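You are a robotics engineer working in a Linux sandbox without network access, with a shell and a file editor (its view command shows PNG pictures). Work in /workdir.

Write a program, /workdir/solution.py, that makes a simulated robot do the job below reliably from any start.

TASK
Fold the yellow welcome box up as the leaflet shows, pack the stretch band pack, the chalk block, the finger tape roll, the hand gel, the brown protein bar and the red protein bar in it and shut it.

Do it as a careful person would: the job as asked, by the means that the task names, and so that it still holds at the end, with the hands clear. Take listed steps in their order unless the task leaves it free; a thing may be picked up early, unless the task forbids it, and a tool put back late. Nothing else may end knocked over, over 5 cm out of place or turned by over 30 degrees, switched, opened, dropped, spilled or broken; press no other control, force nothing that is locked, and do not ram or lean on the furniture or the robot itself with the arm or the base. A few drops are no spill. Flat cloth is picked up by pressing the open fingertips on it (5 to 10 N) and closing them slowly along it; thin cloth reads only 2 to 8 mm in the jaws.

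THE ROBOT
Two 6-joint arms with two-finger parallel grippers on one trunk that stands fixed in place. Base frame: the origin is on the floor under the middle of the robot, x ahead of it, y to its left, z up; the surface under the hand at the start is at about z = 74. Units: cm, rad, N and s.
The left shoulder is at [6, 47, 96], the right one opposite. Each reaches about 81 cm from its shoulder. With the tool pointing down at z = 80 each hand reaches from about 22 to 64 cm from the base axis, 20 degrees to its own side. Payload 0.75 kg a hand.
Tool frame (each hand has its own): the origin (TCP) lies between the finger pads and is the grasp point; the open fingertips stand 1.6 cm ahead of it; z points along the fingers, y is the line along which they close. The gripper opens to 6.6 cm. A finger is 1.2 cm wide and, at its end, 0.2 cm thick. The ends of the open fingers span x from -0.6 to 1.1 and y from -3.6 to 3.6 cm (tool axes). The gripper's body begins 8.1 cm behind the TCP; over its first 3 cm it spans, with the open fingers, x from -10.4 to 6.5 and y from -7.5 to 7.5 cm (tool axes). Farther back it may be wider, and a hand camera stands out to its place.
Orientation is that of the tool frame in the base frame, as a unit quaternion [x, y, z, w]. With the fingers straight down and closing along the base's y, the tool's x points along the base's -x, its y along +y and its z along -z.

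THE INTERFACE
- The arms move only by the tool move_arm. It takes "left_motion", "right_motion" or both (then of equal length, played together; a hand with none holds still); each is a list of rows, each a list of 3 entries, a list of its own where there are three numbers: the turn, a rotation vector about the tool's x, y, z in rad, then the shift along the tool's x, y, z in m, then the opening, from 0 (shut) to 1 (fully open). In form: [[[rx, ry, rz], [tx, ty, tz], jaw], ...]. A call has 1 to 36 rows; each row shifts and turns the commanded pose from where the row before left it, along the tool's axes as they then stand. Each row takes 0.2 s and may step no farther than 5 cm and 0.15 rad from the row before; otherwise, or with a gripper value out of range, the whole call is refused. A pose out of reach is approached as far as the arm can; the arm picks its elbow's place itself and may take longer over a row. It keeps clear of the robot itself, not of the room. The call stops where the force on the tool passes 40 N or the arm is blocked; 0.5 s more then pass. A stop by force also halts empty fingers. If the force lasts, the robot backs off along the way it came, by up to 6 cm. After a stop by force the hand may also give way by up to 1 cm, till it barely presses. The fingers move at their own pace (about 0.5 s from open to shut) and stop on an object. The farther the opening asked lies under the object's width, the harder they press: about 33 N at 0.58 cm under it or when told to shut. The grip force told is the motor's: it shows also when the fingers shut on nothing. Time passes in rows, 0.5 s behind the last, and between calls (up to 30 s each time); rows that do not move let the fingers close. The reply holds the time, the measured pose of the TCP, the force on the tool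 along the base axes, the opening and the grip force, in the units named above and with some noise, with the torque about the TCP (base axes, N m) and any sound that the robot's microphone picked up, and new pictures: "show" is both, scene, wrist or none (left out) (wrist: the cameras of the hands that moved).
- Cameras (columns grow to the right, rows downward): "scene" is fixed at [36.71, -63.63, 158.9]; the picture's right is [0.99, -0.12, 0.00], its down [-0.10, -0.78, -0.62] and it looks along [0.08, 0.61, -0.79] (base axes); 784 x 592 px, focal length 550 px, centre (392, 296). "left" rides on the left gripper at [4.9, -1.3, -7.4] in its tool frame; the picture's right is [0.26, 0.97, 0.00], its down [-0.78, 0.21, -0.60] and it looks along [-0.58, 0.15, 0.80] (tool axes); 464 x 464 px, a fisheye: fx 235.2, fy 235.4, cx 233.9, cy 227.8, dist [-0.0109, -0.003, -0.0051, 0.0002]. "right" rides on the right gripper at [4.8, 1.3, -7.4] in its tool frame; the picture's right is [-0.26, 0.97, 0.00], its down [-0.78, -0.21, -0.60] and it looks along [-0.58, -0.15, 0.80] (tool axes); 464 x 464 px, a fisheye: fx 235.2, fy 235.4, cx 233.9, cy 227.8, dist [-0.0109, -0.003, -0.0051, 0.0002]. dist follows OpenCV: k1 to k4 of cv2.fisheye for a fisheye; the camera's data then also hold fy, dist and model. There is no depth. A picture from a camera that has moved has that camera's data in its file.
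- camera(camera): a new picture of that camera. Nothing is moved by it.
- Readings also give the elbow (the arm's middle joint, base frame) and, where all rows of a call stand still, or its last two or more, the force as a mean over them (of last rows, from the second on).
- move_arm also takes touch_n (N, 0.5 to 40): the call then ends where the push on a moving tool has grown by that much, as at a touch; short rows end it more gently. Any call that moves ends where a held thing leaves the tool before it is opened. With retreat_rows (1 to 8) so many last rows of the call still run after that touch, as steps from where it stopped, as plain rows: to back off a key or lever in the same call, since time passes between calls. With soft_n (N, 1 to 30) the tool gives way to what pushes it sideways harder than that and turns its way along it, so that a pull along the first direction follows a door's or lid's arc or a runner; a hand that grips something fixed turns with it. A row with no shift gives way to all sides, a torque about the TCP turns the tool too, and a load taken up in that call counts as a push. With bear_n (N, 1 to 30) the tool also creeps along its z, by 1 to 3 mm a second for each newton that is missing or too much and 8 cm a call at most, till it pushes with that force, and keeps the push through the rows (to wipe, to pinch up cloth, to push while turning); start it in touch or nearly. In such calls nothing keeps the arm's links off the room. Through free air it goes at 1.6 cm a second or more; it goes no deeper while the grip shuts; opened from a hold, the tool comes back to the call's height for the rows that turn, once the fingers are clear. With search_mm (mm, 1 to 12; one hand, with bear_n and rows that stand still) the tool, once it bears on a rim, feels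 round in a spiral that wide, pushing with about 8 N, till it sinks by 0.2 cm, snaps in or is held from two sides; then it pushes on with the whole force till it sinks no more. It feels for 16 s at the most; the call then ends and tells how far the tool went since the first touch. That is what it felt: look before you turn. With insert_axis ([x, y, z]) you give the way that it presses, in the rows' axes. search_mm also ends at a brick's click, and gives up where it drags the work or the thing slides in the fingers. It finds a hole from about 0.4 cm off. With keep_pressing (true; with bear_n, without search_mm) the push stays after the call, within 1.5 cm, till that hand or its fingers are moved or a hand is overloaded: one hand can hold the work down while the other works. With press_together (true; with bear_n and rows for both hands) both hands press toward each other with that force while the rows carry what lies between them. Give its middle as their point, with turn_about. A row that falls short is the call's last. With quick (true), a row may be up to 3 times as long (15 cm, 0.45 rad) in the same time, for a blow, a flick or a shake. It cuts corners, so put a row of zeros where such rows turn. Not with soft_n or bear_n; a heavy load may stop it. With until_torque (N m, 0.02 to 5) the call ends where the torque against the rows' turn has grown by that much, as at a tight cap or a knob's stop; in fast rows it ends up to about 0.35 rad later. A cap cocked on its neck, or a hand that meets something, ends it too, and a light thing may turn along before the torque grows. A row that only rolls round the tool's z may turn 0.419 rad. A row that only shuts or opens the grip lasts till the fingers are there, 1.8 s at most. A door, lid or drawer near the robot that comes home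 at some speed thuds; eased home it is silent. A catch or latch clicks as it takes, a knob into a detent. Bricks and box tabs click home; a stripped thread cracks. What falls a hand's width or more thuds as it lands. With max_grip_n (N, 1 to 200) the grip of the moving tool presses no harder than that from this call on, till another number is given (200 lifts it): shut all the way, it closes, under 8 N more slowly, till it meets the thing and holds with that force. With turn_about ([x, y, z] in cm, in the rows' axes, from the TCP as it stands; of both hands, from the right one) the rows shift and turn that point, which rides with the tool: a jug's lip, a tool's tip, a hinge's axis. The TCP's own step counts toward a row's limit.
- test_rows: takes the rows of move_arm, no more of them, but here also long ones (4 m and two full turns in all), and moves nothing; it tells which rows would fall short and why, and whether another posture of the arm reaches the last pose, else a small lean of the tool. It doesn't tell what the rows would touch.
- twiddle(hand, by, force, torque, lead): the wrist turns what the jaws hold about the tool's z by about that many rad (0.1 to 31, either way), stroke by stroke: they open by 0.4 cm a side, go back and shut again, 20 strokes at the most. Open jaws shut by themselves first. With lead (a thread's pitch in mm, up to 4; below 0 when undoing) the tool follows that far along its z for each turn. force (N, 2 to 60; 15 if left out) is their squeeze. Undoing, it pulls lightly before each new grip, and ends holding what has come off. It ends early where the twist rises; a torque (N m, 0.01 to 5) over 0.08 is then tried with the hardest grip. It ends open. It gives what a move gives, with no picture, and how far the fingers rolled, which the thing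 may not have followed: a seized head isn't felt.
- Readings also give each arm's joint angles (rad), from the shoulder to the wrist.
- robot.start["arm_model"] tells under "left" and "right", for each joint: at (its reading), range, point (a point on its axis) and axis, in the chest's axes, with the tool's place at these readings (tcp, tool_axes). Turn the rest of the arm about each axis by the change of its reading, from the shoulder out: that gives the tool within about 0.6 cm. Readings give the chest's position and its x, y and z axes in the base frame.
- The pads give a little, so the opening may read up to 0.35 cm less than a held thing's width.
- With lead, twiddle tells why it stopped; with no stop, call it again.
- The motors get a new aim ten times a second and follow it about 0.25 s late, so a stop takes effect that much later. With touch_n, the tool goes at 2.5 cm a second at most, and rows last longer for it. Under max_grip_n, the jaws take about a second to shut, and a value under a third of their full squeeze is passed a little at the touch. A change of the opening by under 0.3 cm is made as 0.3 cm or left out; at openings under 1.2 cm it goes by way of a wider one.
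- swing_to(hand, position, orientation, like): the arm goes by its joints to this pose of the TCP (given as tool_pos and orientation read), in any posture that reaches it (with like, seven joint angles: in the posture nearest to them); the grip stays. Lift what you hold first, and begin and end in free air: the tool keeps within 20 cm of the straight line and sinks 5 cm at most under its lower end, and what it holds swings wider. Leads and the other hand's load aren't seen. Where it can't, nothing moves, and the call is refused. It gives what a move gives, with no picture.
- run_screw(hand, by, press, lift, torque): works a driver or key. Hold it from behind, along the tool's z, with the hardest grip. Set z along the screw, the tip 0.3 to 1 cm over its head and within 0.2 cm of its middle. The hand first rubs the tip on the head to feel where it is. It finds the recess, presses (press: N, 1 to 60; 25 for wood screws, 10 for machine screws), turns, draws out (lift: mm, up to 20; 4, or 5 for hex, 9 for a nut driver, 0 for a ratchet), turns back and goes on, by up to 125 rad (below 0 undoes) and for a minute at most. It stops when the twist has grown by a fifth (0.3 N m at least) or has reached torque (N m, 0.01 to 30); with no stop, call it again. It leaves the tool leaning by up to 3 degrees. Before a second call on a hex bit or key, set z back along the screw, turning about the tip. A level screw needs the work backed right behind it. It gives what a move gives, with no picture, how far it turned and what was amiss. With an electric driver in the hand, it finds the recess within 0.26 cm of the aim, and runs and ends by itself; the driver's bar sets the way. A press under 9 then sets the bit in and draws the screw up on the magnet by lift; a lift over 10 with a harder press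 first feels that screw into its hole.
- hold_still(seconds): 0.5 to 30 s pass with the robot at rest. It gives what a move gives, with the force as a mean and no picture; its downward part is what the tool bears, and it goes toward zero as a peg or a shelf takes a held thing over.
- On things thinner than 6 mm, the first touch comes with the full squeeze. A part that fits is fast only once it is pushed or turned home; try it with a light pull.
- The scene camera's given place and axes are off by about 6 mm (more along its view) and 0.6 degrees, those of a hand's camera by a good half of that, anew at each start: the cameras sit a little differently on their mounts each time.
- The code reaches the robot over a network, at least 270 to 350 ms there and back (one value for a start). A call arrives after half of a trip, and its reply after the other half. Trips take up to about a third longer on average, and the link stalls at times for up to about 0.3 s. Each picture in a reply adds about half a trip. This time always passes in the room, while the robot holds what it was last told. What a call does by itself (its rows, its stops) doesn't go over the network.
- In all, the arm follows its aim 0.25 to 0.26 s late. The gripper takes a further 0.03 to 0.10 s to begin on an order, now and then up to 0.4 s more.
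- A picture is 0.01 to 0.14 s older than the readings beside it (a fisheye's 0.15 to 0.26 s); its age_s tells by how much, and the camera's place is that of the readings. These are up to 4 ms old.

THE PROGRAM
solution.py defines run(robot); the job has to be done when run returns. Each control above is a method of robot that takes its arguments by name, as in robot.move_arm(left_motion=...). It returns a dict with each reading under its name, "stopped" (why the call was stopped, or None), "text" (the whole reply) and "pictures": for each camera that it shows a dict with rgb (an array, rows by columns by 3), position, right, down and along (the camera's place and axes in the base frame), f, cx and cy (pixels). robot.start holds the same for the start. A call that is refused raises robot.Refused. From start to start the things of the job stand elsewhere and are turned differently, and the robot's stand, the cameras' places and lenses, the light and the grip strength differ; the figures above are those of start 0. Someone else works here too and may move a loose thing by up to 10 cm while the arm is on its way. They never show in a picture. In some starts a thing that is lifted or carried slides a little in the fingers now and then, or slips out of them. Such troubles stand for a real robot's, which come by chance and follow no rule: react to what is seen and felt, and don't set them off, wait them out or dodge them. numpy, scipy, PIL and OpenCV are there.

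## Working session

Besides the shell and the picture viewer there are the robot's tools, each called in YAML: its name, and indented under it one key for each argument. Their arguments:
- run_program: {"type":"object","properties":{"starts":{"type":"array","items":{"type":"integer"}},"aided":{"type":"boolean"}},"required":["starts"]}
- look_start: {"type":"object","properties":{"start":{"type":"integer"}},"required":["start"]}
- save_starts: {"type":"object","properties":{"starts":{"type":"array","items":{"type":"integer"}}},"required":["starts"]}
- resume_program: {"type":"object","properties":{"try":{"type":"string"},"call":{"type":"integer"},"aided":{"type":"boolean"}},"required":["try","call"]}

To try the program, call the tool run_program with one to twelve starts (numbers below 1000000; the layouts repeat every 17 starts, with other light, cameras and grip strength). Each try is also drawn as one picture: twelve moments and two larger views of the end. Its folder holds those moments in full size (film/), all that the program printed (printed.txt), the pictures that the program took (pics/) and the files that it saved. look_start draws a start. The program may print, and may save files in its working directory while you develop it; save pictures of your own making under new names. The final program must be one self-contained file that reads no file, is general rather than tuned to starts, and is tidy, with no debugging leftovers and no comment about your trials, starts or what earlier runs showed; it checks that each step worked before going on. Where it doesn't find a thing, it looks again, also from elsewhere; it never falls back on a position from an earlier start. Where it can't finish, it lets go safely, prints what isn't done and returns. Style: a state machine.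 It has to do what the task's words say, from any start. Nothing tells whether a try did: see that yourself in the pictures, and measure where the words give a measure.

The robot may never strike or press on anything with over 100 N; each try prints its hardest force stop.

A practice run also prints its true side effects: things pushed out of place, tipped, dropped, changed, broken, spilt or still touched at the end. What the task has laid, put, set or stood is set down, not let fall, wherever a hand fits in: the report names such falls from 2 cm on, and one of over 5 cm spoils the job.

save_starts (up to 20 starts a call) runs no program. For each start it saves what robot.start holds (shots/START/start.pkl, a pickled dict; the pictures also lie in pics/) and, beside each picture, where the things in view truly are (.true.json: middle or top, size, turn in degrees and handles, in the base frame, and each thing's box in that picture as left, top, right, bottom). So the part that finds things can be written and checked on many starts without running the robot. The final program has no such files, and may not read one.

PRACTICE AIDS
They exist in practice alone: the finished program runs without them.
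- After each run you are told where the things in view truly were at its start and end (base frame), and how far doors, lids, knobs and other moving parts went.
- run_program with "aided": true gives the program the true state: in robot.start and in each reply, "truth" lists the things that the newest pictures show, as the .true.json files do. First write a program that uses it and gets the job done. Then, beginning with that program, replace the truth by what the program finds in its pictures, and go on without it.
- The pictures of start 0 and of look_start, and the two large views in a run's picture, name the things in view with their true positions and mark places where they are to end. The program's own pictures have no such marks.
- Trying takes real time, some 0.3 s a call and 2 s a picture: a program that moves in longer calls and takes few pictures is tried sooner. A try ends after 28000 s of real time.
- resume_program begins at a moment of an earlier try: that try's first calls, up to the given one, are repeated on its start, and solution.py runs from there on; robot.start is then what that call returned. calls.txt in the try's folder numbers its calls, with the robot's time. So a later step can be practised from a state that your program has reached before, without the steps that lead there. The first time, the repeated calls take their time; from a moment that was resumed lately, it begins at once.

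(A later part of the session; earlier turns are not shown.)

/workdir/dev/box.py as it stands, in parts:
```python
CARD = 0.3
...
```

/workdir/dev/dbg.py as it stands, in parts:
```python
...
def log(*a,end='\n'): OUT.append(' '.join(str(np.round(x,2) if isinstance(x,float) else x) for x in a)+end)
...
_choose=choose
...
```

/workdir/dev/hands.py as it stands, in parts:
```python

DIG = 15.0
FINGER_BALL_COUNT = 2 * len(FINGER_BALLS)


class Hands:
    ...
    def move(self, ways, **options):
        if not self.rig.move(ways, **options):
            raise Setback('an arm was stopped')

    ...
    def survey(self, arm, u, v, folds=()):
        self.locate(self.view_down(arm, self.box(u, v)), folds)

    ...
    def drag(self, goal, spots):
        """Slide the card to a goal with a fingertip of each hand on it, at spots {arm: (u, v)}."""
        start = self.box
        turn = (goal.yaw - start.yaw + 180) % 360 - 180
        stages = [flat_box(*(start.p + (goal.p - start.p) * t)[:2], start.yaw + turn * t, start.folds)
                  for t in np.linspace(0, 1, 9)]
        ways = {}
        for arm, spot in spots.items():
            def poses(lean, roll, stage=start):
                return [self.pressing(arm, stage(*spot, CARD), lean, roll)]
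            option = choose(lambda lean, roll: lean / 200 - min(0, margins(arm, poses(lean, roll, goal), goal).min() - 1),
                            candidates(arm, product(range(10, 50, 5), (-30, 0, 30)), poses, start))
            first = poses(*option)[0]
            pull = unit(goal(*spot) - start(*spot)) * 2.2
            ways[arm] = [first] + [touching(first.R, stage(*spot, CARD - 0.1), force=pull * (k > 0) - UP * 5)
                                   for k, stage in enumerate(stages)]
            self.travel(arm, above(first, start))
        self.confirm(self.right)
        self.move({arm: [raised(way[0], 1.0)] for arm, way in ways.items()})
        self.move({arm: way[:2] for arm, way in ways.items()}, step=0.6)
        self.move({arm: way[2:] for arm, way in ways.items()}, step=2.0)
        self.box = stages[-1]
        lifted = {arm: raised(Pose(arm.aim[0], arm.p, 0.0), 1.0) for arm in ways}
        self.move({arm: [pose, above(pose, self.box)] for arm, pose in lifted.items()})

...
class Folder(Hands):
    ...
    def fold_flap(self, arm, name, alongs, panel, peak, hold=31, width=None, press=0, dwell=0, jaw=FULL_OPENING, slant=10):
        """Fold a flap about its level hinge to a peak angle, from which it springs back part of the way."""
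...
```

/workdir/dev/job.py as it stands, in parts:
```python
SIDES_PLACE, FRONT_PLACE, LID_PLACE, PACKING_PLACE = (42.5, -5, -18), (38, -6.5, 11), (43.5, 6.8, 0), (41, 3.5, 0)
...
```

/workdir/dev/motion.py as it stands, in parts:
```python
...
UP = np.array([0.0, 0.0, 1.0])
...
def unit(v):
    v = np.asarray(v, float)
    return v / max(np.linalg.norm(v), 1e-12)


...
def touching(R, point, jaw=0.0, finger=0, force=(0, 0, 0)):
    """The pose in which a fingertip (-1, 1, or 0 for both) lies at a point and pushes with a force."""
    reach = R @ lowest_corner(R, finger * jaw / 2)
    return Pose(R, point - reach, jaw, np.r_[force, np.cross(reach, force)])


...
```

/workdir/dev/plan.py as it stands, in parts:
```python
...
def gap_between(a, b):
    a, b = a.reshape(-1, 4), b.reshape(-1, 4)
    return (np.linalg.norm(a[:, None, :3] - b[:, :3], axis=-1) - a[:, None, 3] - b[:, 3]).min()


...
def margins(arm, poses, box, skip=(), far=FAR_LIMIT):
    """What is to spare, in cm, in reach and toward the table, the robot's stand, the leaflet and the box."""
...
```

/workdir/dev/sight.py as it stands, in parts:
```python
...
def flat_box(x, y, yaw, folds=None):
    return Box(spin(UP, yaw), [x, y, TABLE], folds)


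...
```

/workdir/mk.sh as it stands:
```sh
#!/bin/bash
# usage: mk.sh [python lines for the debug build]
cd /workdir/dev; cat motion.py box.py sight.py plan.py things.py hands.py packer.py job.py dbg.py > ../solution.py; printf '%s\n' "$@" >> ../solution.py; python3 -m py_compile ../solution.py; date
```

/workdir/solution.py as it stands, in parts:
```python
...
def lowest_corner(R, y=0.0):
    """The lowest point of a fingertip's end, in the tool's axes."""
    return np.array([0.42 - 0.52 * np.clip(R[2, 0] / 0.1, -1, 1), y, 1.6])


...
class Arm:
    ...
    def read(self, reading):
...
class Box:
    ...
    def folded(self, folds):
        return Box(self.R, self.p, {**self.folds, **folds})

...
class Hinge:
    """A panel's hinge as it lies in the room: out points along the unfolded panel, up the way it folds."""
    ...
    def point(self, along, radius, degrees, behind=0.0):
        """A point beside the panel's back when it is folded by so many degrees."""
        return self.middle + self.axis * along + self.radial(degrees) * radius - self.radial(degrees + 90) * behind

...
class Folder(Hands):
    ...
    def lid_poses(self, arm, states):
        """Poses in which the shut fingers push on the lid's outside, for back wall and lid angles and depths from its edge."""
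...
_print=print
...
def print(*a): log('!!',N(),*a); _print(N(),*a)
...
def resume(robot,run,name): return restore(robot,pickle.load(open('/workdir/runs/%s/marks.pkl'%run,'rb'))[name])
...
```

View /workdir/v/a.png

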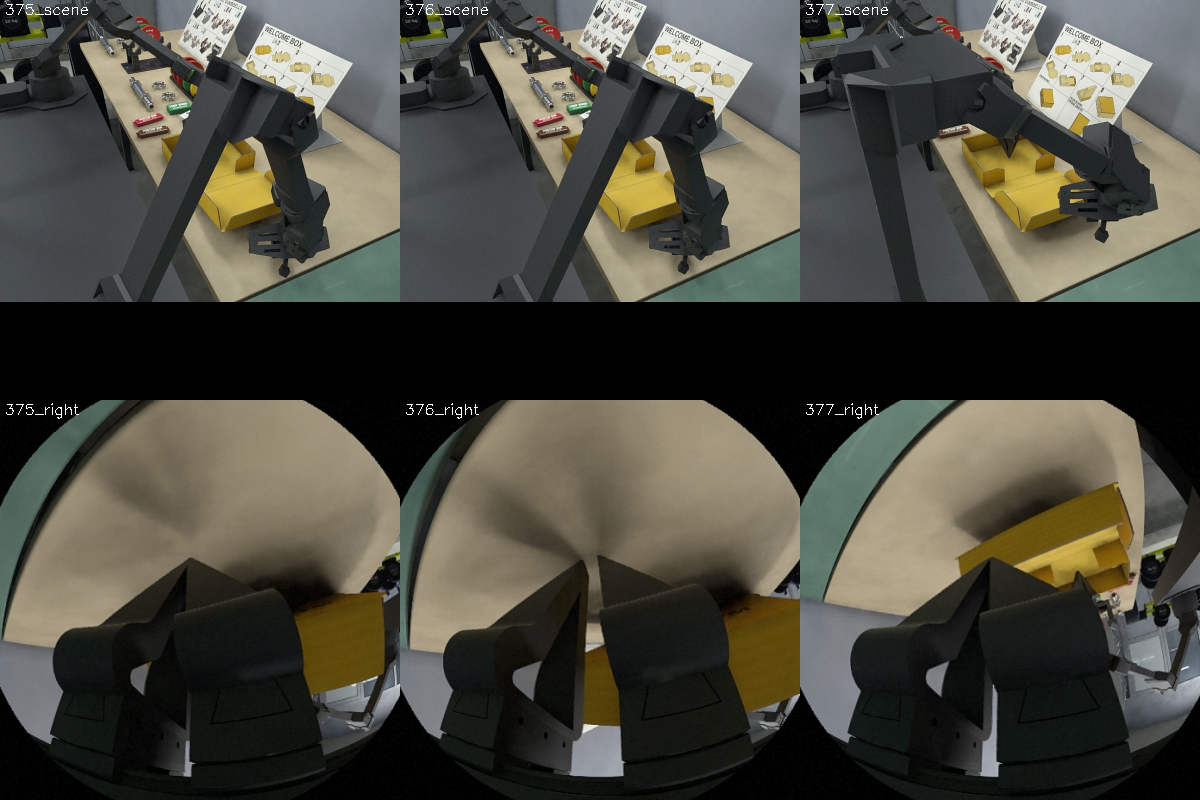

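```bash
cd /workdir && cat > t7.py <<'E'
import pickle,sys,numpy as np
exec(open('solution.py').read())
class Dummy:
    start={}
    class Refused(Exception): pass
def load(run,name): return resume(Dummy(),run,name)
if __name__=='__main__':
    job=load('059_start24','raise_back2'); h=job.hands
    print(h.box.p,dict(h.box.folds))
    for st in [(8, 0, 1.5),(10,0,1),(12,0,1),(14,0,1), (18, 2, 2), (30, 5, 2.5), (45, 8, 3.5), (60, 10, 6), (75, 12, 8), (88, 13, 8), (90, 17, 8)]:
        P=h.lid_poses(h.right,[st])[0]; tip=P.p+P.R@lowest_corner(P.R)
        e=Hinge(h.box.folded({'back':st[0]}),'lid').point(0,16.3,st[1])
        _print(st,(tip-h.box.p)@h.box.R,(e-h.box.p)@h.box.R,P.R[:,2])
E
python3 t7.py
```

```text
#329 [41.91  4.28 74.  ] {'base': 0.0, 'front': 90, 'rim': 90.0, 'inner': 90.0, 'back': np.float64(12.0), 'lid': 0, 'tuck': np.float64(67.26), 'near side': 90.0, 'near wing': np.float64(96.48), 'near tab': 0.0, 'near front ear': 90.0, 'near back ear': np.float64(88.2), 'far side': 90.0, 'far wing': np.float64(94.35), 'far tab': 0.0, 'far front ear': 90.0, 'far back ear': np.float64(97.2)}
(8, 0, 1.5) [ -0.14 -29.58  -0.2 ] [  0.   -30.25   3.19] [ 0.21  0.54 -0.82]
(10, 0, 1) [ -0.14 -29.93   1.39] [  0.   -30.13   3.94] [ 0.21  0.54 -0.82]
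(12, 0, 1) [ -0.14 -29.86   2.13] [ -0.   -29.98   4.68] [ 0.21  0.54 -0.82]
(14, 0, 1) [ -0.14 -29.76   2.86] [  0.   -29.81   5.43] [ 0.21  0.54 -0.82]
(18, 2, 2) [ -0.14 -28.95   3.14] [  0.   -29.21   7.43] [ 0.21  0.54 -0.82]
(30, 5, 2.5) [ -0.14 -27.05   7.81] [ -0.   -26.77  12.25] [ 0.21  0.54 -0.82]
(45, 8, 3.5) [ -0.14 -22.64  12.48] [  0.   -22.36  17.06] [ 0.21  0.56 -0.8 ]
(60, 10, 6) [ -0.14 -16.72  13.78] [ -0.   -16.98  20.24] [ 0.23  0.59 -0.78]
(75, 12, 8) [ -0.13 -11.45  13.41] [ -0.   -10.93  21.75] [ 0.24  0.62 -0.75]
(88, 13, 8) [-0.13 -8.07 13.56] [-0.   -5.73 21.66] [ 0.25  0.64 -0.73]
(90, 17, 8) [-0.13 -6.96 13.38] [-0.   -3.88 21.25] [ 0.25  0.65 -0.72]
```

```bash
cd /workdir && cut -c1-200 runs/059_start18/dbg.txt | sed -n 1,140p
```

```text
== MARK find_blank #0 t=0
== MARK calibrate #1 t=0
#23 cal 26.71 1.0 0.98 0.99 1.0 0.81 0.99 0.92 1.0 [39.5  -3.71 74.  ] 11.63 T 39.5 -3.4 12/0 
== MARK crease_sides #23 t=60
#23   choose drag [10, -30] [3.74] 0.0s
#24   choose drag [10, -30] [3.74] 0.0s
#26   V [39.58 -3.67] 11.6 q 0.98 {} T 39.5 -3.4 12/0 
#27 drag l d [-0.24 -0.17  0.03] F [-4.  5.  1.] op 0.00 r d [ 0.11 -0.37 -0.  ] F [-5. -3.  1.] op 0.00 
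#28 drag l d [-0.24 -0.25  0.2 ] F [-2.  4.  9.] op 0.00 r d [ 0.17 -0.27  0.3 ] F [-9. -4. 16.] op 0.00 
#29 drag l d [-0.3  -0.35  0.23] F [-9.  5. 11.] op 0.00 r d [ 0.21 -0.13  0.25] F [6. 0. 5.] op 0.00 
#30 drag l d [ 0.25  0.01 -0.08] F [ 7. -8. -1.] op 0.00 r d [-0.16  0.07 -0.16] F [-2.  0. -4.] op 0.00 
#32   V [42.24 -4.67] -7.4 q 0.97 {} T 42.2 -4.4 -7/0 
#32   choose drag [10, -30] [3.74] 0.0s
#33   choose drag [10, -30] [3.74] 0.0s
#35   V [42.22 -4.66] -7.5 q 0.96 {} T 42.2 -4.4 -7/0 
#36 drag l d [-0.1   0.03  0.09] F [-5.  6.  2.] op 0.00 r d [ 0.08 -0.4   0.28] F [-4. -3.  2.] op 0.00 
#37 drag l d [-0.05 -0.04  0.21] F [-1.  3. 10.] op 0.00 r d [ 0.17 -0.28  0.28] F [-3. -3. 11.] op 0.00 
#38 drag l d [-0.06 -0.09  0.21] F [-9.  6. 11.] op 0.00 r d [ 0.24 -0.19  0.24] F [7. 1. 3.] op 0.00 
#39 drag l d [ 0.09  0.04 -0.1 ] F [ 5. -7. -2.] op 0.00 r d [-0.04  0.06 -0.03] F [ 0.  0. -4.] op 0.00 
#41   V [42.84 -4.98] -15.1 q 0.98 {} T 42.9 -4.7 -15/0 
#41   choose set_to_work [3, 10, 30, 1, 10, 28, 30, 0] [2.11 3.13] 0.2s
#44 set_to_work l d [-0.05 -0.02  0.22] F [ 4. -5. 23.] op 0.00 
#45 set_to_work l d [-0.04 -0.01  0.22] F [ 3. -6. 27.] op 0.00 
#46   V [43.11 -4.6 ] -15.4 q 0.98 {} T 42.9 -4.7 -15/0 
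#47 start_flap r d [-0.14 -0.06 -0.14] F [-11.  -6.   3.] op 6.60 
#48 start_flap r d [-0.03 -0.11  0.32] F [15.  4. -1.] op 6.60 
#49 start_flap r d [-0.19 -0.26 -0.03] F [27.  6.  4.] op 6.60 l d [-0.13 -0.01  0.22] F [-2. -1. 32.] op 0.00 
#50 start_flap r d [-0.21 -0.29 -0.09] F [18.  0. -2.] op 6.60 
#51 start_flap r d [-0.   -0.44 -0.05] F [-11.  -6.   3.] op 6.60 l d [-0.16  0.    0.22] F [ 6. -7. 30.] op 0.00 
#52 fold_flap r d [ 0.12 -0.62 -0.03] F [ 4. -1. 10.] op 6.50 
#53 fold_flap r d [-0.07 -0.08  0.38] F [8. 3. 4.] op 6.60 
#54 fold_flap r d [-0.28 -0.05  0.23] F [14.  3.  3.] op 6.60 
#56 fold_flap r d [-0.1  -0.19 -0.05] F [-9. -6.  2.] op 6.60 
#59   V [43.04 -5.02] -15.9 q 0.94 0.9 {'far side': 87} T 42.7 -4.8 -15/0 ffe=-4 fs=84
== MARK crease_sides2 #59 t=140
#59   choose set_to_work [3, 10, 20, 1, 53, 40, 60, 15] [1.75 1.46] 9.7s
#63 set_to_work r d [-0.11 -0.09  0.25] F [ 0. -2. 24.] op 0.00 
#64 set_to_work r d [-0.11 -0.09  0.26] F [ 4.  0. 26.] op 0.00 
#65   V [42.71 -5.13] -16.0 q 0.98 {} T 42.8 -4.8 -15/0 fbe=-4 ffe=-4 fs=84
#66 start_flap l d [-0.3   0.12  0.05] F [-3.  5.  2.] op 6.60 
#67 start_flap l d [-0.09 -0.1   0.17] F [-10.   8.   8.] op 6.60 
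#68 start_flap l d [-0.31  0.16  0.01] F [-17.  11.  23.] op 6.60 r d [-0.11 -0.12  0.22] F [ 9.  2. 24.] op 0.00 
#69 start_flap l d [-0.39  0.24 -0.93] F [-13.   6.  -4.] op 6.60 
#70 start_flap l d [-0.01 -0.15 -0.13] F [ 4. -6. -3.] op 6.60 r d [-0.07 -0.16  0.26] F [ 4.  1. 27.] op 0.00 
#71 fold_flap l d [-0.13 -0.1  -0.03] F [-2.  2.  7.] op 6.60 
#72 fold_flap l d [ 0.05 -0.06  0.36] F [-9.  9. 10.] op 6.60 
#73 fold_flap l d [ 0.22 -0.1   0.18] F [-8.  4. 11.] op 6.60 
#75 fold_flap l d [-0.25 -0.03 -0.05] F [ 6. -7. -3.] op 6.60 
#78   V [42.95 -5.26] -16.8 q 0.89 0.89 {'near side': 87} T 42.9 -5.0 -15/0 fbe=-4 ffe=-4 fs=84 nbe=-8 ns=85
== MARK crease_sides3 #78 t=198
== MARK turn_ears #78 t=198
#78   choose drag [10, -30] [2.06] 0.0s
#79   choose drag [10, -30] [3.74] 0.0s
#82   V [42.59 -5.25] -15.0 q 0.83 {} T 42.9 -5.0 -15/0 nfe=-8
#83 drag l d [ 0.08  0.15 -0.  ] F [-6.  5.  2.] op 0.00 r d [ 0.21 -0.28  0.22] F [-4. -3.  3.] op 0.00 
#84 drag l d [0.26 0.05 0.22] F [-2.  3.  9.] op 0.00 r d [ 0.33 -0.24  0.28] F [-2. -2.  8.] op 0.00 
#85 drag l d [ 0.23 -0.02  0.23] F [ 6. -4.  3.] op 0.00 r d [0.01 0.01 0.33] F [-9. -2. 11.] op 0.00 
#86 drag l d [-0.05  0.02 -0.21] F [ 4. -6. -2.] op 0.00 r d [0.06 0.07 0.23] F [ 6.  3. -3.] op 0.00 
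#88   V [42.  -5.7] -1.4 q 0.41 0.92 {} T 41.5 -5.6 0/0 fbe=-4 nfe=-8 ns=85
#88   choose drag [10, -30] [2.9] 0.0s
#89   choose drag [10, -30] [3.74] 0.0s
#91   V [41.12 -5.92] -0.0 q 0.83 {} T 41.5 -5.6 0/0 nfe=-8
#92 drag l d [0.03 0.13 0.01] F [-4.  7.  2.] op 0.00 r d [-0.01 -0.2   0.18] F [-5. -3.  1.] op 0.00 
#93 drag l d [0.11 0.03 0.19] F [-2.  2. 10.] op 0.00 r d [ 0.02 -0.07  0.27] F [-8. -5. 12.] op 0.00 
#94 drag l d [0.23 0.1  0.23] F [ 7. -4.  3.] op 0.00 r d [0.04 0.09 0.31] F [-8. -1. 13.] op 0.00 
#95 drag l d [-0.17  0.07 -0.14] F [ 4. -5. -2.] op 0.00 r d [0.03 0.07 0.04] F [ 4.  1. -3.] op 0.00 
#97   V [40.85 -6.1 ] 3.4 q 0.95 {} T 40.4 -5.9 5/0 fbe=-4 nfe=-8 ns=84
#97   choose drag [10, -30] [3.27] 0.0s
#98   choose drag [10, -30] [3.74] 0.0s
#100   V [40.52 -6.17] 3.8 q 0.84 {} T 40.4 -5.9 5/0 nfe=-8
#101 drag l d [-0.01  0.11 -0.13] F [-5.  6.  2.] op 0.00 r d [-0.04 -0.22  0.05] F [-6. -2.  2.] op 0.00 
#102 drag l d [0.09 0.06 0.2 ] F [-5.  6. 10.] op 0.00 r d [ 0.08 -0.23  0.32] F [-8. -4. 13.] op 0.00 
#103 drag l d [0.18 0.1  0.23] F [ 6. -4.  3.] op 0.00 r d [ 0.25 -0.19  0.31] F [-6. -1. 10.] op 0.00 
#104 drag l d [-0.26 -0.03 -0.23] F [ 3. -6. -2.] op 0.00 r d [0.13 0.05 0.18] F [ 5.  2. -2.] op 0.00 
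#106   V [40.2  -6.19] 5.7 q 0.96 {} T 39.8 -6.0 7/0 fbe=-4 nfe=-8 ns=84
!! #106 turn_ears: the card does not slide to its place
#110   V [40.07 -6.19] 5.9 q 0.87 {} T 39.8 -6.0 7/0 fbe=-4 ffe=-4 fs=84 nbe=-8 ns=84
== MARK turn_ears2 #110 t=257
#110   choose drag [10, -30] [3.48] 0.0s
#111   choose drag [10, -30] [3.74] 0.0s
#113   V [39.82 -6.3 ] 6.2 q 0.85 {} T 39.8 -6.0 7/0 nfe=-8
#114 drag l d [ 0.   -0.02  0.06] F [-4.  6.  2.] op 0.00 r d [-0.04 -0.37  0.2 ] F [-6. -3.  2.] op 0.00 
#115 drag l d [ 0.08 -0.15  0.22] F [-3.  2.  8.] op 0.00 r d [ 0.12 -0.33  0.32] F [-6. -4.  8.] op 0.00 
#116 drag l d [0.24 0.1  0.23] F [ 7. -3.  4.] op 0.00 r d [ 0.19 -0.26  0.29] F [5. 0. 7.] op 0.00 
#117 drag l d [-0.08 -0.13 -0.08] F [ 4. -7. -2.] op 0.00 r d [ 0.18  0.09 -0.  ] F [ 5.  2. -3.] op 0.00 
#119   V [39.86 -6.16] 6.4 q 0.96 {} T 39.4 -6.0 8/0 fbe=-4 nfe=-8 ns=84
#119   choose drag [10, -30] [3.53] 0.0s
#120   choose drag [10, -30] [3.74] 0.0s
#122   V [39.54 -6.25] 6.9 q 0.87 {} T 39.4 -6.0 8/0 ffe=-4 nfe=-8
#123 drag l d [-0.03  0.22  0.  ] F [-4.  6.  2.] op 0.00 r d [ 0.04 -0.24  0.16] F [-5. -1.  2.] op 0.00 
#124 drag l d [0.1  0.1  0.21] F [-2.  3. 10.] op 0.00 r d [ 0.29 -0.2   0.3 ] F [-5. -3. 13.] op 0.00 
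#125 drag l d [0.07 0.02 0.23] F [ 6. -4.  3.] op 0.00 r d [ 0.25 -0.16  0.32] F [5. 3. 7.] op 0.00 
#126 drag l d [-0.25 -0.21 -0.06] F [ 4. -6. -3.] op 0.00 r d [-0.04 -0.08 -0.15] F [ 2.  2. -4.] op 0.00 
#128   V [39.38 -6.26] 7.2 q 0.96 {} T 38.9 -6.2 9/0 fbe=-4 nfe=-8 ns=84
#128   choose drag [10, -30] [3.61] 0.0s
#129   choose drag [10, -30] [3.74] 0.0s
#131   V [39.05 -6.39] 7.7 q 0.86 {} T 38.9 -6.2 9/0 ffe=-4 nfe=-8
#132 drag l d [ 0.03  0.16 -0.07] F [-4.  6.  3.] op 0.00 r d [ 0.05 -0.26  0.11] F [-4. -2.  2.] op 0.00 
#133 drag l d [0.11 0.07 0.19] F [-3.  6.  9.] op 0.00 r d [ 0.14 -0.1   0.31] F [-7. -3. 13.] op 0.00 
#134 drag l d [0.15 0.06 0.23] F [ 7. -4.  3.] op 0.00 r d [ 0.2  -0.07  0.31] F [-8. -2. 12.] op 0.00 
#135 drag l d [-0.13 -0.13 -0.11] F [ 4. -7. -2.] op 0.00 r d [0.09 0.08 0.14] F [ 5.  2. -2.] op 0.00 
#137   V [39.24 -6.31] 8.0 q 0.94 {} T 38.8 -6.2 9/0 fbe=-4 nfe=-8 ns=84
#137   choose set_to_work [0, 1, 37, 34, 30, 0] [1.69 1.7 ] 0.4s
#140 set_to_work l d [-0.02 -0.    0.2 ] F [ 1. -3. 18.] op 0.00 
#141 set_to_work l d [-0.02  0.02  0.2 ] F [ 5. -7. 27.] op 0.00 
#142   V [39.24 -6.28] 7.9 q 0.82 {} T 38.8 -6.2 9/0 fbe=-4 ffe=-4 fs=84 ns=84
#143 turn_ear r d [-0.08 -0.09  0.19] F [2. 1. 2.] op 4.50 
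#144 grip_card r d [-0.27 -0.26 -0.31] F [-1. -0.  2.] op 0.20 
#145 turn_ear r d [-0.81  0.62 -0.29] F [-8. -7. -1.] op 0.22 
#147 turn_ear r d [-0.01 -0.27 -0.2 ] F [ 8.  7. -3.] op 2.98 
#149   V [38.99 -6.15] 8.4 q 0.85 0.8 {'far back ear': 96} T 38.8 -6.2 9/0 fbe=89 ffe=-4 fs=85 ns=84
== MARK turn_ears3 #149 t=346
#149   choose drag [10, -30] [3.72] 0.0s
#151   choose drag [10, -30] [3.74] 0.0s
#153   V [38.88 -6.46] 8.6 q 0.86 {} T 38.8 -6.2 9/0 nfe=-8
#154 drag l d [ 0.02  0.16 -0.03] F [-3.  5.  1.] op 0.00 r d [-0.03 -0.24  0.21] F [-4. -3.  3.] op 0.00 
#155 drag l d [0.07 0.11 0.19] F [-5.  6. 12.] op 0.00 r d [ 0.11 -0.12  0.3 ] F [-5. -2. 11.] op 0.00 
#156 drag l d [0.22 0.14 0.24] F [ 6. -3.  3.] op 0.00 r d [0.1  0.05 0.31] F [ 1.  5. 10.] op 0.00 
#157 drag l d [ 0.15  0.04 -0.09] F [ 5. -6. -2.] op 0.00 r d [-0.04 -0.06  0.08] F [ 2.  1. -3.] op 0.00 
#159   V [38.99 -6.42] 8.7 q 0.9 {} T 38.8 -6.3 10/0 fbe=89 ffe=-4 nfe=-8
#159   choose set_to_work [0, 1, 38, 40, 0, -15] [4.23 2.54] 2.3s
#162 set_to_work l d [-0.26 -0.16  0.24] F [-2.  4. 22.] op 0.00 
#163 set_to_work l d [-0.26 -0.16  0.25] F [-2.  3. 25.] op 0.00 
#164   V [38.17 -6.67] 10.2 q 0.89 {} T 38.8 -6.3 10/0 ffe=-4 fs=85 nbe=-8 nfe=-8 ns=84
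#165 turn_ear r d [-0.11  0.1   0.17] F [2. 1. 2.] op 4.48 
#166 grip_card r d [ 0.12 -0.    0.03] F [ 1. -0.  2.] op 0.22 
#167 turn_ear r d [-0.18  0.68  0.17] F [ 5. 11. -2.] op 0.28 
#169 turn_ear r d [ 0.02 -0.1  -0.1 ] F [ 4.  5. -4.] op 2.98 
#171   V [38.92 -6.54] 8.6 q 0.95 0.95 {'near back ear': 88} T 38.8 -6.4 10/0 ffe=-4 fs=85 nbe=91 ns=86
== MARK turn_ears4 #171 t=410
#171   choose set_to_work [15, -1, 25, 10, 30, 15] [1.74 1.57] 1.0s
#175 set_to_work r d [-0.17  0.13  0.23] F [ 1. -1. 24.] op 0.00 
#176 set_to_work r d [-0.17  0.12  0.22] F [ 1.  1. 27.] op 0.00 
#177   V [38.89 -6.52] 8.4 q 0.83 {} T 38.8 -6.4 10/0 fbe=89 ffe=-4 fs=85 nbe=91 ns=86
#178 turn_ear l d [-0.11  0.27 -0.03] F [-6.  8.  2.] op 4.50 
#179 grip_card l d [-0.26  0.06 -0.02] F [-4.  3.  4.] op 0.32 
#180 turn_ear l d [-0.65 -0.49 -0.03] F [-7.  7.  1.] op 0.40 
#182 turn_ear l d [ 0.01  0.2  -0.23] F [ 7. -8. -3.] op 2.98 
#184   V [38.81 -6.68] 10.0 q 0.79 0.82 {'far front ear': 88} T 38.8 -6.4 10/0 fbe=89 ffe=89 fs=85 nbe=91 ns=86
== MARK turn_ears5 #184 t=451
```

```bash
cd /workdir && python3 - <<'E'
import re
p='dev/hands.py'; s=open(p).read()
s=s.replace("""            pull = unit(goal(*spot) - start(*spot)) * 2.2
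            ways[arm] = [first] + [touching(first.R, stage(*spot, CARD - 0.1), force=pull * (k > 0) - UP * 5)""","""            pull = unit(goal(*spot) - start(*spot)) * 0.45
            ways[arm] = [first] + [touching(first.R, stage(*spot, CARD - 0.1), force=(pull * (k > 0) - UP) * DRAG_FORCE)""")
s=s.replace("self.move({arm: way[2:] for arm, way in ways.items()}, step=2.0)","self.move({arm: way[2:] for arm, way in ways.items()}, step=DRAG_STEP)")
s=s.replace("DIG = 15.0\n","DIG = 15.0\nDRAG_FORCE = 5.0\nDRAG_STEP = 2.0\n")
open(p,'w').write(s)
E
cat > dev/x1.py <<'E'
def SCRIPT(job):
    global DRAG_FORCE, DRAG_STEP
    h=job.hands
    spots = {h.left: (-3, 12), h.right: (0, -22)}
    for f,st,goal in ((10,2,FRONT_PLACE),(10,2,SIDES_PLACE),(16,2,FRONT_PLACE),(16,2,SIDES_PLACE),(10,0.4,FRONT_PLACE),(2.5,2,SIDES_PLACE)):
        DRAG_FORCE,DRAG_STEP=f,st
        log('force',f,st,goal)
        h.drag(flat_box(*goal,h.box.folds),spots); h.survey(h.right,0,-14)
E
./mk.sh "RESUME=('059_start18','turn_ears')" "$(cat dev/x1.py)"
```

```text
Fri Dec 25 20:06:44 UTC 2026
```

resume_program:
  try: "059_start18"
  call: 78
  aided: true

```text
start 18: the program ran to its end; ended at 304 s after 55 calls; force stops 0; side effects: none; picture: runs/061_start18/film.png
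truly, at the start (base frame, cm): yellow welcome box middle [39.5, -3.4, 74.1], turned -168.0 degrees; stretch band pack middle [46.1, 37.8, 75.0], turned -4.0 degrees; yellow welcome box inside top [39.6, -3.6, 74.3], turned -168.0 degrees; chalk block middle [45.5, 25.7, 75.1], turned -115.0 degrees; finger tape roll middle [57.6, 28.9, 75.2], turned -113.0 degrees; hand gel middle [54.5, 21.0, 75.0], turned 3.0 degrees; brown protein bar middle [34.0, 22.1, 74.9], turned 14.0 degrees; red protein bar middle [34.3, 32.2, 74.9], turned -16.0 degrees; yellow welcome box right side middle [26.4, -6.3, 74.1], turned to 0.0 degrees (shut 90.0, open 0.0); yellow welcome box back wall middle [42.0, -14.6, 74.1], turned to -0.0 degrees (shut 90.0, open 0.0); yellow welcome box front wall middle [37.1, 7.8, 74.1], turned to -0.0 degrees (shut 90.0, open 0.0); yellow welcome box right back ear middle [28.8, -17.3, 74.1], turned to 0.0 degrees (shut 90.0, open 0.0); yellow welcome box right front ear middle [24.0, 4.7, 74.1], turned to -0.0 degrees (shut 90.0, open 0.0); yellow welcome box wall top middle [36.5, 10.8, 74.1], turned to -0.0 degrees (shut 90.0, open 0.0); yellow welcome box left side middle [52.6, -0.6, 74.1], turned to 0.0 degrees (shut 90.0, open 0.0); yellow welcome box inner wall middle [35.8, 13.7, 74.1], turned to -0.0 degrees (shut 90.0, open 0.0)
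truly, at the end (base frame, cm): yellow welcome box middle [42.5, -5.0, 74.2], turned 172.0 degrees; stretch band pack middle [46.1, 37.8, 75.0], turned -4.0 degrees; yellow welcome box inside top [42.4, -5.2, 74.3], turned 172.0 degrees; chalk block middle [45.5, 25.7, 75.1], turned -115.0 degrees; brown protein bar middle [34.0, 22.1, 74.9], turned 14.0 degrees; red protein bar middle [34.3, 32.2, 74.9], turned -16.0 degrees; yellow welcome box wall top middle [44.5, 9.3, 74.2], turned to 1.0 degrees (shut 90.0, open 0.0); yellow welcome box front wall middle [44.1, 6.3, 74.2], turned to -0.0 degrees (shut 90.0, open 0.0); yellow welcome box inner wall middle [44.9, 12.3, 74.2], turned to -0.0 degrees (shut 90.0, open 0.0); yellow welcome box right front ear middle [32.8, 7.7, 76.8], turned to -8.1 degrees (shut 90.0, open 0.0); yellow welcome box back wall middle [40.8, -16.4, 74.2], turned to -0.0 degrees (shut 90.0, open 0.0); yellow welcome box left back ear middle [51.9, -17.8, 76.9], turned to -4.1 degrees (shut 90.0, open 0.0); yellow welcome box left front ear middle [55.1, 4.5, 76.9], turned to -4.2 degrees (shut 90.0, open 0.0); yellow welcome box right back ear middle [29.7, -14.6, 76.8], turned to -8.0 degrees (shut 90.0, open 0.0); yellow welcome box lid middle [39.3, -27.1, 74.1], turned to 0.0 degrees (shut 90.0, open 0.0); yellow welcome box right side middle [31.6, -3.5, 76.9], turned to 84.3 degrees (shut 90.0, open 0.0)
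truly, parts that move: yellow welcome box right side turns from 90 (shut) to 0 (open) degrees: 0 at the start, 0 to 143.7 on the way, 84.3 at the end; yellow welcome box back wall turns from 90 (shut) to 0 (open) degrees: -0 at the start, -0.1 to 0.1 on the way, -0 at the end; yellow welcome box front wall turns from 90 (shut) to 0 (open) degrees: -0 at the start, -0.1 to 0.1 on the way, -0 at the end; yellow welcome box right back ear turns from 90 (shut) to 0 (open) degrees: 0 at the start, -20.4 to 0.1 on the way, -8 at the end; yellow welcome box right front ear turns from 90 (shut) to 0 (open) degrees: -0 at the start, -20.5 to 0.1 on the way, -8.1 at the end; yellow welcome box wall top turns from 90 (shut) to 0 (open) degrees: -0 at the start, -0 to 1.2 on the way, 1 at the end; yellow welcome box left side turns from 90 (shut) to 0 (open) degrees: 0 at the start, 0 to 142.4 on the way, 84.3 at the end; yellow welcome box inner wall turns from 90 (shut) to 0 (open) degrees: -0 at the start, -0 to -0 on the way, -0 at the end
```

```bash
cd /workdir && grep -v choose runs/061*/dbg.txt | cut -c1-160
```

```text
force 10 2 (38, -6.5, 11)
#82   V [42.58 -5.26] -15.0 q 0.85 {} T 42.9 -5.0 -15/0 nfe=-8
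#83 drag l d [ 0.06  0.12 -0.08] F [-5.  6.  2.] op 0.00 r d [ 0.19 -0.26  0.25] F [-4. -4.  2.] op 0.00 
#84 drag l d [0.25 0.03 0.21] F [-1.  2. 14.] op 0.00 r d [ 0.25 -0.28  0.24] F [-2. -1. 14.] op 0.00 
#85 drag l d [-0.04  0.02  0.22] F [ 8. -3.  7.] op 0.00 r d [ 0.06 -0.05  0.3 ] F [-11.  -2.  16.] op 0.00 
#86 drag l d [-0.18 -0.15 -0.18] F [ 4. -7. -2.] op 0.00 r d [0.   0.09 0.16] F [ 4.  3. -3.] op 0.00 
#88   V [41.14 -5.85] 1.1 q 0.94 {} T 40.8 -5.7 2/0 fbe=-4 nfe=-8 ns=84
force 10 2 (42.5, -5, -18)
#91   V [40.37 -6.01] 2.3 q 0.83 {} T 40.8 -5.7 2/0 nfe=-8
#92 drag l d [-0.01  0.1  -0.06] F [-5.  6.  2.] op 0.00 r d [-0.02 -0.23  0.24] F [-4. -2.  2.] op 0.00 
#93 drag l d [ 0.15 -0.11  0.18] F [ 2. -1. 12.] op 0.00 r d [ 0.18 -0.19  0.28] F [-4. -2. 16.] op 0.00 
#94 drag l d [-0.25 -0.28  0.2 ] F [-10.   2.  15.] op 0.00 r d [-0.16 -0.07  0.23] F [7. 1. 6.] op 0.00 
#95 drag l d [-0.16 -0.07 -0.14] F [ 7. -6. -2.] op 0.00 r d [0.01 0.27 0.13] F [ 2.  1. -2.] op 0.00 
#97   V [41.92 -5.1 ] -10.0 q 0.79 {} T 42.4 -4.8 -10/0 fbe=-4 ffe=-4 nbe=-8 nfe=-8 rim=1
force 16 2 (38, -6.5, 11)
#100   V [41.93 -5.08] -10.3 q 0.82 {} T 42.4 -4.8 -10/0 nfe=-8 rim=1
#101 drag l d [-0.34 -0.26 -0.13] F [-4.  5.  2.] op 0.00 r d [-0.   -0.26  0.11] F [-5. -2.  2.] op 0.00 
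#102 drag l d [-0.16 -0.4   0.18] F [ 2. -2. 18.] op 0.00 r d [ 0.15 -0.16  0.23] F [-3. -3. 23.] op 0.00 
#103 drag l d [-0.59 -0.01  0.2 ] F [10. -2. 14.] op 0.00 r d [0.15 0.04 0.3 ] F [-13.  -1.  19.] op 0.00 
#104 drag l d [-0.42 -0.17 -0.09] F [ 4. -6. -3.] op 0.00 r d [ 0.34 -0.15  0.11] F [ 4.  1. -2.] op 0.00 
#106   V [40.79 -5.49] 3.1 q 0.93 {} T 40.3 -5.4 4/0 fbe=-4 nfe=-8 ns=84 rim=1
force 16 2 (42.5, -5, -18)
#109   V [39.86 -5.72] 4.6 q 0.84 {} T 40.3 -5.4 4/0 nfe=-8 rim=1
#110 drag l d [0.01 0.22 0.17] F [-4.  5.  1.] op 0.00 r d [ 0.06 -0.15  0.12] F [-4. -4.  3.] op 0.00 
#111 drag l d [0.14 0.05 0.2 ] F [-0.  2. 18.] op 0.00 r d [0.26 0.06 0.29] F [ 1.  1. 18.] op 0.00 
#112 drag l d [-0.4  -0.28  0.2 ] F [-13.   2.  21.] op 0.00 r d [-0.3  -0.27  0.22] F [10.  0. 16.] op 0.00 
#113 drag l d [-0.04 -0.03 -0.16] F [ 6. -7. -2.] op 0.00 r d [-0.05  0.17  0.05] F [ 1.  1. -4.] op 0.00 
#115   V [41.9  -5.21] -10.6 q 0.64 {} T 42.4 -4.9 -11/0 fbe=-4 ffe=-4 nbe=-8 nfe=-8 rim=1
force 10 0.4 (38, -6.5, 11)
#118   V [41.93 -5.15] -11.0 q 0.81 {} T 42.4 -4.9 -11/0 nfe=-8 rim=1
#119 drag l d [-0.19 -0.03 -0.13] F [-5.  6.  2.] op 0.00 r d [-0.   -0.27  0.14] F [-5. -3.  2.] op 0.00 
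#120 drag l d [-0.11 -0.1   0.21] F [-3.  3. 15.] op 0.00 r d [ 0.04 -0.24  0.28] F [-6. -3. 18.] op 0.00 
#121 drag l d [-0.1   0.15  0.21] F [ 9. -3.  8.] op 0.00 r d [0.22 0.12 0.31] F [-9. -1. 16.] op 0.00 
#122 drag l d [-0.39 -0.28 -0.26] F [ 4. -6. -3.] op 0.00 r d [ 0.16 -0.    0.11] F [ 6.  3. -2.] op 0.00 
#124   V [41.41 -5.46] 2.2 q 0.95 {} T 41.0 -5.3 3/0 fbe=-4 nfe=-8 ns=84 rim=1
force 2.5 2 (42.5, -5, -18)
#127   V [40.56 -5.65] 3.5 q 0.82 {} T 41.0 -5.3 3/0 ffe=-4 nfe=-8 rim=1
#128 drag l d [ 0.07  0.32 -0.09] F [-4.  6.  3.] op 0.00 r d [ 0.09 -0.25  0.04] F [-5. -2.  2.] op 0.00 
#129 drag l d [0.15 0.19 0.2 ] F [-7.  9. 10.] op 0.00 r d [ 0.35 -0.21  0.3 ] F [-5. -4. 10.] op 0.00 
#130 drag l d [-0.45 -0.35  0.21] F [-8.  5.  8.] op 0.00 r d [0.12 0.04 0.27] F [ 6.  3. -1.] op 0.00 
#131 drag l d [-0.11 -0.06 -0.16] F [ 5. -5. -2.] op 0.00 r d [-0.24  0.15 -0.24] F [-0. -2. -4.] op 0.00 
#133   V [41.97 -5.41] -7.5 q 0.73 {} T 42.5 -5.0 -8/0 fbe=-4 ffe=-4 nbe=-8 nfe=-8 rim=1
```

```bash
cd /workdir && for s in 0 24; do echo start $s; grep -E "MARK|drag l|  V " runs/059_start$s/dbg.txt | awk '/drag l/{d=1;next} /MARK/{m=$3;next} {if(d){print m; print prev; print $0; d=0}; prev=$0}' | cut -c1-75; done
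```

```text
start 0
crease_sides
#26   V [43.52 -4.9 ] -5.8 q 0.98 {} T 43.5 -4.7 -5/0 
#32   V [43.22 -4.86] -13.4 q 0.98 {} T 43.3 -4.8 -13/0 
crease_sides
#35   V [43.31 -4.96] -13.1 q 0.95 {} T 43.3 -4.8 -13/0 
#41   V [42.8  -5.11] -16.4 q 0.98 {} T 42.9 -5.1 -16/0 
turn_ears
#82   V [42.8  -5.59] -16.2 q 0.84 {} T 42.8 -5.5 -16/0 nfe=-9
#88   V [39.55 -5.97] 0.8 q 0.93 {} T 39.2 -6.1 2/0 fbe=-4 fs=84 nfe=-9 ns=
turn_ears
#91   V [39.12 -6.23] 2.1 q 0.9 {} T 39.2 -6.1 2/0 nfe=-9
#97   V [38.28 -6.39] 8.8 q 0.94 {} T 37.9 -6.6 10/0 fbe=-4 ffe=-4 nfe=-9
crease_lid_flaps
#200   V [37.5 -6.1] 9.6 q 0.94 {} T 37.6 -5.9 10/0 ffe=90 fs=89 front=90 i
#206   V [42.2   4.64] 3.0 q 1.0 {} T 42.1 4.6 4/0 fbe=89 ffe=90 fs=89 fron
crease_lid_flaps
#210   V [42.    4.42] 4.1 q 0.95 {} T 42.1 4.6 4/0 ffe=90 fs=89 front=90 i
#216   V [43.36  6.6 ] 0.6 q 0.98 {} T 43.2 6.6 2/0 fbe=89 ffe=90 fs=89 fro
crease_lid_flaps3
#268   V [38.59  6.98] -3.0 q 0.92 {} T 38.5 7.3 -3/0 ffe=90 front=90 inner
#274   V [43.09  7.15] -2.2 q 0.98 {} T 42.9 7.2 -1/0 fbe=89 ffe=90 fs=89 f
raise_back
#315   V [43.15  6.71] -1.9 q 0.82 {} T 43.2 7.1 -2/0 front=90 inner=89 nfe
#321   V [41.66  4.24] -1.2 q 0.96 {} T 41.7 4.3 -1/0 fbe=89 ffe=90 front=9
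start 24
crease_sides
#27   V [43.31 -2.19] 19.1 q 0.98 {} T 43.3 -2.3 19/0 
#33   V [44.23 -4.86] -7.5 q 0.99 {} T 44.3 -5.0 -7/0 
crease_sides
#36   V [44.23 -4.91] -7.4 q 0.98 {} T 44.3 -5.0 -7/0 
#42   V [43.47 -5.02] -14.2 q 0.98 {} T 43.6 -5.1 -14/0 
crease_sides
#45   V [43.49 -5.01] -14.1 q 0.98 {} T 43.6 -5.1 -14/0 
#51   V [42.46 -4.83] -16.1 q 0.98 {} T 42.5 -5.0 -16/0 
turn_ears
#92   V [42.02 -5.13] -15.3 q 0.95 {} T 42.5 -5.3 -16/0 
#98   V [40.77 -6.01] 1.7 q 0.99 {} T 40.4 -6.3 3/0 ns=84
turn_ears
#101   V [39.82 -6.3 ] 3.5 q 0.97 {} T 40.4 -6.3 3/0 
#107   V [38.95 -6.44] 8.4 q 1.0 {} T 38.5 -6.8 10/0 
crease_lid_flaps
#216   V [38.04 -5.42] 10.1 q 0.88 {} T 38.3 -5.5 10/0 ffe=90 fs=89 front=9
#222   V [42.97  5.31] 2.2 q 0.95 {} T 42.9 5.0 3/0 fbe=89 ffe=90 fs=89 fro
crease_lid_flaps
#226   V [42.59  5.07] 3.1 q 0.96 {} T 42.9 5.0 3/0 ffe=90 fs=89 front=90 i
#232   V [43.46  6.4 ] 0.8 q 0.87 {} T 43.5 6.2 1/0 fbe=89 ffe=90 fs=89 fro
crease_lid_flaps3
#278   V [43.13  6.2 ] 2.2 q 0.84 {} T 43.4 6.1 2/0 ffe=90 front=90 inner=9
#284   V [43.67  6.64] 0.0 q 0.84 {} T 43.7 6.5 0/0 fbe=89 ffe=90 front=90 
raise_back
#306   V [43.5   6.84] 0.5 q 0.75 {} T 43.8 6.7 0/0 ffe=90 front=90 inner=9
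#312   V [41.54  3.91] -0.1 q 0.94 {} T 41.7 3.9 -1/0 fbe=89 ffe=90 front=9
```

```bash
cd /workdir && ./mk.sh >/dev/null && cat > t8.py <<'E'
exec(open('t7.py').read().split("if __name__")[0])
class Done(Exception): pass
def choose(dislike,*groups):
    v=_choose(dislike,*groups); k=0; sp=[]; team=[]
    for g in groups:
        n=len(g[0].option); team+=[c for c in g if list(c.option)==v[k:k+n]][:1]; k+=n
    raise Done(v,[margins(c.arm,c.poses,c.box,**c.limits) for c in team],[c.spare for c in team],[gap_between(a.body,b.body)-1.5 for a,b in combinations(team,2)])
def probe(h,place,f):
    h.box=flat_box(*place,h.box.folds)
    t=time.time()
    try: f()
    except Done as d: v,m,sp,g=d.args; return '%.1f'%min(sp+g)+' '+str(v)+' '+' '.join(str(np.round(x,1)) for x in m)+' gap %s %.0fs'%(np.round(g,1),time.time()-t)
    except Setback: return 'none %.0fs'%(time.time()-t)
if __name__=='__main__':
  for mk,name,al,peak,hold in (('crease_lid_flaps','tuck',[3,5,1],112,32),('crease_lid_flaps2','far wing',[-1.8,0],155,28),('crease_lid_flaps3','near wing',[1.8,0],156,28)):
    job=load('059_start24',mk); h=job.hands; _print(name)
    for place in ((43.5,6.8,0),(43,6.5,3),(41,7,0),(41,7,-6),(43.5,7,-6),(46,7,0),(43.5,9,0)):
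        _print(place,probe(h,place,lambda: h.fold_flap(h.right,name,al,'lid',peak,hold=hold)))
E
python3 t8.py
```

```text
tuck
(43.5, 6.8, 0) 1.5 [5, 10, 0, 1, 5, 46, 0, 15] [12.9  3.2 12.  20.3 12.6] [ 4.9  1.6  3.2 30.6  1.5] gap [1.9] 2s
(43, 6.5, 3) 1.6 [3, 10, 0, 1, 4, 46, 0, 15] [11.3  3.2 15.3 16.9 13.1] [ 3.1  1.6  3.8 29.9  2.4] gap [2.4] 2s
(41, 7, 0) 1.5 [3, 10, 0, 1, 38, 40, -60, -15] [13.1  3.2 11.5 20.8 13.1] [ 2.8  1.5 14.5 17.1  1.6] gap [1.7] 3s
(41, 7, -6) 1.0 [1, 10, 5, 1, 30, 34, -30, 0] [14.4  3.2  9.5 23.4 13.3] [ 3.2  2.9 10.2 26.2  1.2] gap [1.] 4s
(43.5, 7, -6) 1.5 [3, 10, 0, 1, 12, 46, 30, 15] [13.3  3.2 10.4 21.9 13.1] [ 4.3  1.6  3.2 31.   2. ] gap [1.6] 3s
(46, 7, 0) 1.5 [3, 10, 0, 1, 6, 34, 0, 15] [10.3  3.2 16.5 15.8 13.1] [ 2.9  2.8  6.1 28.1  1.5] gap [1.9] 2s
(43.5, 9, 0) 1.5 [5, 10, 0, 1, 5, 46, 0, 15] [12.   3.2 12.  20.3 12.6] [ 6.2  1.6  3.1 30.6  1.5] gap [1.9] 3s
far wing
(43.5, 6.8, 0) 1.6 [0, 10, 35, -1, 12, 40, 0, 0] [ 1.6  2.3 21.6  1.9  1.9] [ 2.1  2.7  7.5 25.8  2.1] gap [3.7] 1s
(43, 6.5, 3) none 10s
(41, 7, 0) 1.4 [-1.8, 10, 30, 1, 12, 40, 0, 0] [ 2.   2.9 19.3  4.7  2.7] [ 3.   2.7  5.1 28.1  1.9] gap [1.5] 1s
(41, 7, -6) 1.5 [0, 10, 15, 1, 12, 34, 30, 0] [ 3.   3.2 17.1  7.6  4.4] [ 2.9  2.9  2.7 31.   2.2] gap [1.5] 1s
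(43.5, 7, -6) 1.5 [-1.8, 10, 25, 1, 13, 28, 30, 0] [ 2.2  3.1 19.4  4.9  3.7] [ 1.9  3.1  5.5 28.1  1.5] gap [1.7] 1s
(46, 7, 0) none 4s
(43.5, 9, 0) 1.5 [0, 10, 40, -1, 12, 34, 0, 0] [ 1.5  1.9 21.5  1.7  1.6] [ 2.2  3.3  7.9 25.8  2.7] gap [2.5] 2s
near wing
(43.5, 6.8, 0) 1.2 [1.8, 10, 35, 1, 39, 34, -60, 0] [15.5  2.8  1.3 23.1  1.8] [ 1.7  2.4 15.1 18.1  1.3] gap [1.4] 9s
(43, 6.5, 3) 0.7 [1.8, 10, 35, 1, 39, 40, 30, -15] [15.1  2.8  2.1 22.4  1.8] [ 2.4  2.4 15.2 17.3  0.7] gap [1.1] 8s
(41, 7, 0) none 0s
(41, 7, -6) none 0s
(43.5, 7, -6) none 0s
(46, 7, 0) 0.4 [1.8, 10, 30, 1, 39, 40, -60, 0] [13.4  2.9  3.7 20.7  2.7] [ 2.1  2.  15.  16.5  0.4] gap [0.9] 9s
(43.5, 9, 0) 1.2 [1.8, 10, 35, 1, 47, 34, -60, 0] [14.5  2.8  1.3 23.1  1.8] [ 2.   2.4 16.1 16.1  1.4] gap [1.7] 11s
```

```bash
cd /workdir && python3 - <<'E'
import json,glob,numpy as np
for s in range(17):
    T={}
    for f in glob.glob(f'shots/{s}/**/*.true.json',recursive=True):
        d=json.load(open(f))
        for t in (d if isinstance(d,list) else d.get('things',d.get('truth'))): T[t['name']]=t
    out=[]
    for n,t in T.items():
        if 'welcome box' in n and n!='yellow welcome box': continue
        c=t.get('centre') or t.get('top')
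        if c and 20<c[0]<75 and -45<c[1]<27 and c[2]>70: out.append('%s(%.0f,%.0f)'%(n.replace('protein ','')[:12],c[0],c[1]))
    print(s,' '.join(out))
E
```

```text
0 yellow welco(44,-5) chalk block(46,24) hand gel(57,26) brown bar(33,23)
1 yellow welco(40,-3) chalk block(46,26) hand gel(54,21) brown bar(34,22)
2 yellow welco(42,-3) chalk block(46,24) hand gel(55,23) brown bar(34,22)
3 yellow welco(48,-3) chalk block(46,26) hand gel(55,25) brown bar(36,27)
4 yellow welco(42,-1) chalk block(45,27) hand gel(55,25) brown bar(33,25)
5 yellow welco(40,-4) chalk block(46,27) hand gel(58,22) brown bar(35,24)
6 yellow welco(28,-28) stretch band(58,0) chalk block(54,-8) finger tape (64,-10) hand gel(52,-18) brown bar(39,-1) red bar(46,2)
7 yellow welco(43,-2) chalk block(46,27) hand gel(56,24) brown bar(32,24)
8 yellow welco(44,-0) chalk block(46,26) hand gel(55,25) brown bar(33,25)
9 yellow welco(44,-3) chalk block(48,26) hand gel(62,25) brown bar(36,24)
10 yellow welco(42,0) chalk block(46,26) hand gel(55,24) brown bar(33,26)
11 yellow welco(41,-4) chalk block(48,22) hand gel(58,26) brown bar(34,23)
12 yellow welco(40,-2) chalk block(47,24) hand gel(56,26)
13 yellow welco(41,-1) chalk block(47,25) hand gel(60,21) brown bar(33,25)
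14 yellow welco(44,-3) chalk block(45,23) hand gel(61,21) brown bar(33,25)
15 yellow welco(43,-2) chalk block(48,24) hand gel(60,24) brown bar(33,22)
16 yellow welco(45,-0) chalk block(46,26) hand gel(54,22) brown bar(34,23)
```

```bash
cd /workdir && cat > t9.py <<'E'
exec(open('t8.py').read().split("\nif __name__")[0])
if sys.argv[1]=='f': mk,name,al,peak,hold,xs,ws='crease_lid_flaps2','far wing',[-1.8,0],155,28,(38,39.5,41,42.5,44),(-12,-8,-4,0,4)
else: mk,name,al,peak,hold,xs,ws='crease_lid_flaps3','near wing',[1.8,0],156,28,(41,42.5,44,45.5,47),(-3,0,3,6,9)
job=load('059_start24',mk); h=job.hands; _print(name,ws)
for y in (6,7.5):
  for x in xs: _print(x,y,[probe(h,(x,y,w),lambda: h.fold_flap(h.right,name,al,'lid',peak,hold=hold)).split()[0] for w in ws],flush=True)
E
(OMP_NUM_THREADS=1 python3 t9.py f > f.txt &  OMP_NUM_THREADS=1 python3 t9.py n > n.txt; wait); cat f.txt n.txt
```

```text
far wing (-12, -8, -4, 0, 4)
38 6 ['1.5', '1.4', '1.5', '1.5', '1.5']
39.5 6 ['1.5', '1.6', '1.7', '1.6', '1.5']
41 6 ['1.6', '1.6', '1.5', '1.4', '1.0']
42.5 6 ['1.5', '1.6', '1.7', '1.8', 'none']
44 6 ['1.5', '1.5', '1.5', '0.9', 'none']
38 7.5 ['1.5', '1.4', '1.5', '1.5', '1.5']
39.5 7.5 ['1.5', '1.5', '1.7', '1.5', '1.6']
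41 7.5 ['1.6', '1.5', '1.8', '1.4', '1.6']
42.5 7.5 ['1.5', '1.6', '1.5', '1.4', 'none']
44 7.5 ['1.6', '1.6', '1.5', '1.2', 'none']
near wing (-3, 0, 3, 6, 9)
41 6 ['none', 'none', '0.6', '1.0', '1.5']
42.5 6 ['none', '0.3', '0.5', '0.5', '0.7']
44 6 ['0.4', '0.5', '0.4', '-0.1', '-0.1']
45.5 6 ['0.3', '0.0', '-0.3', '-0.3', '-0.4']
47 6 ['-0.0', '0.1', '-0.2', '-0.3', '-0.4']
41 7.5 ['none', 'none', '0.6', '1.4', '1.5']
42.5 7.5 ['none', '0.3', '1.3', '1.1', '1.2']
44 7.5 ['0.5', '1.2', '1.4', '0.5', '0.6']
45.5 7.5 ['0.7', '1.0', '0.5', '-0.1', '-0.1']
47 7.5 ['0.2', '0.4', '-0.0', '-0.2', '-0.4']
```

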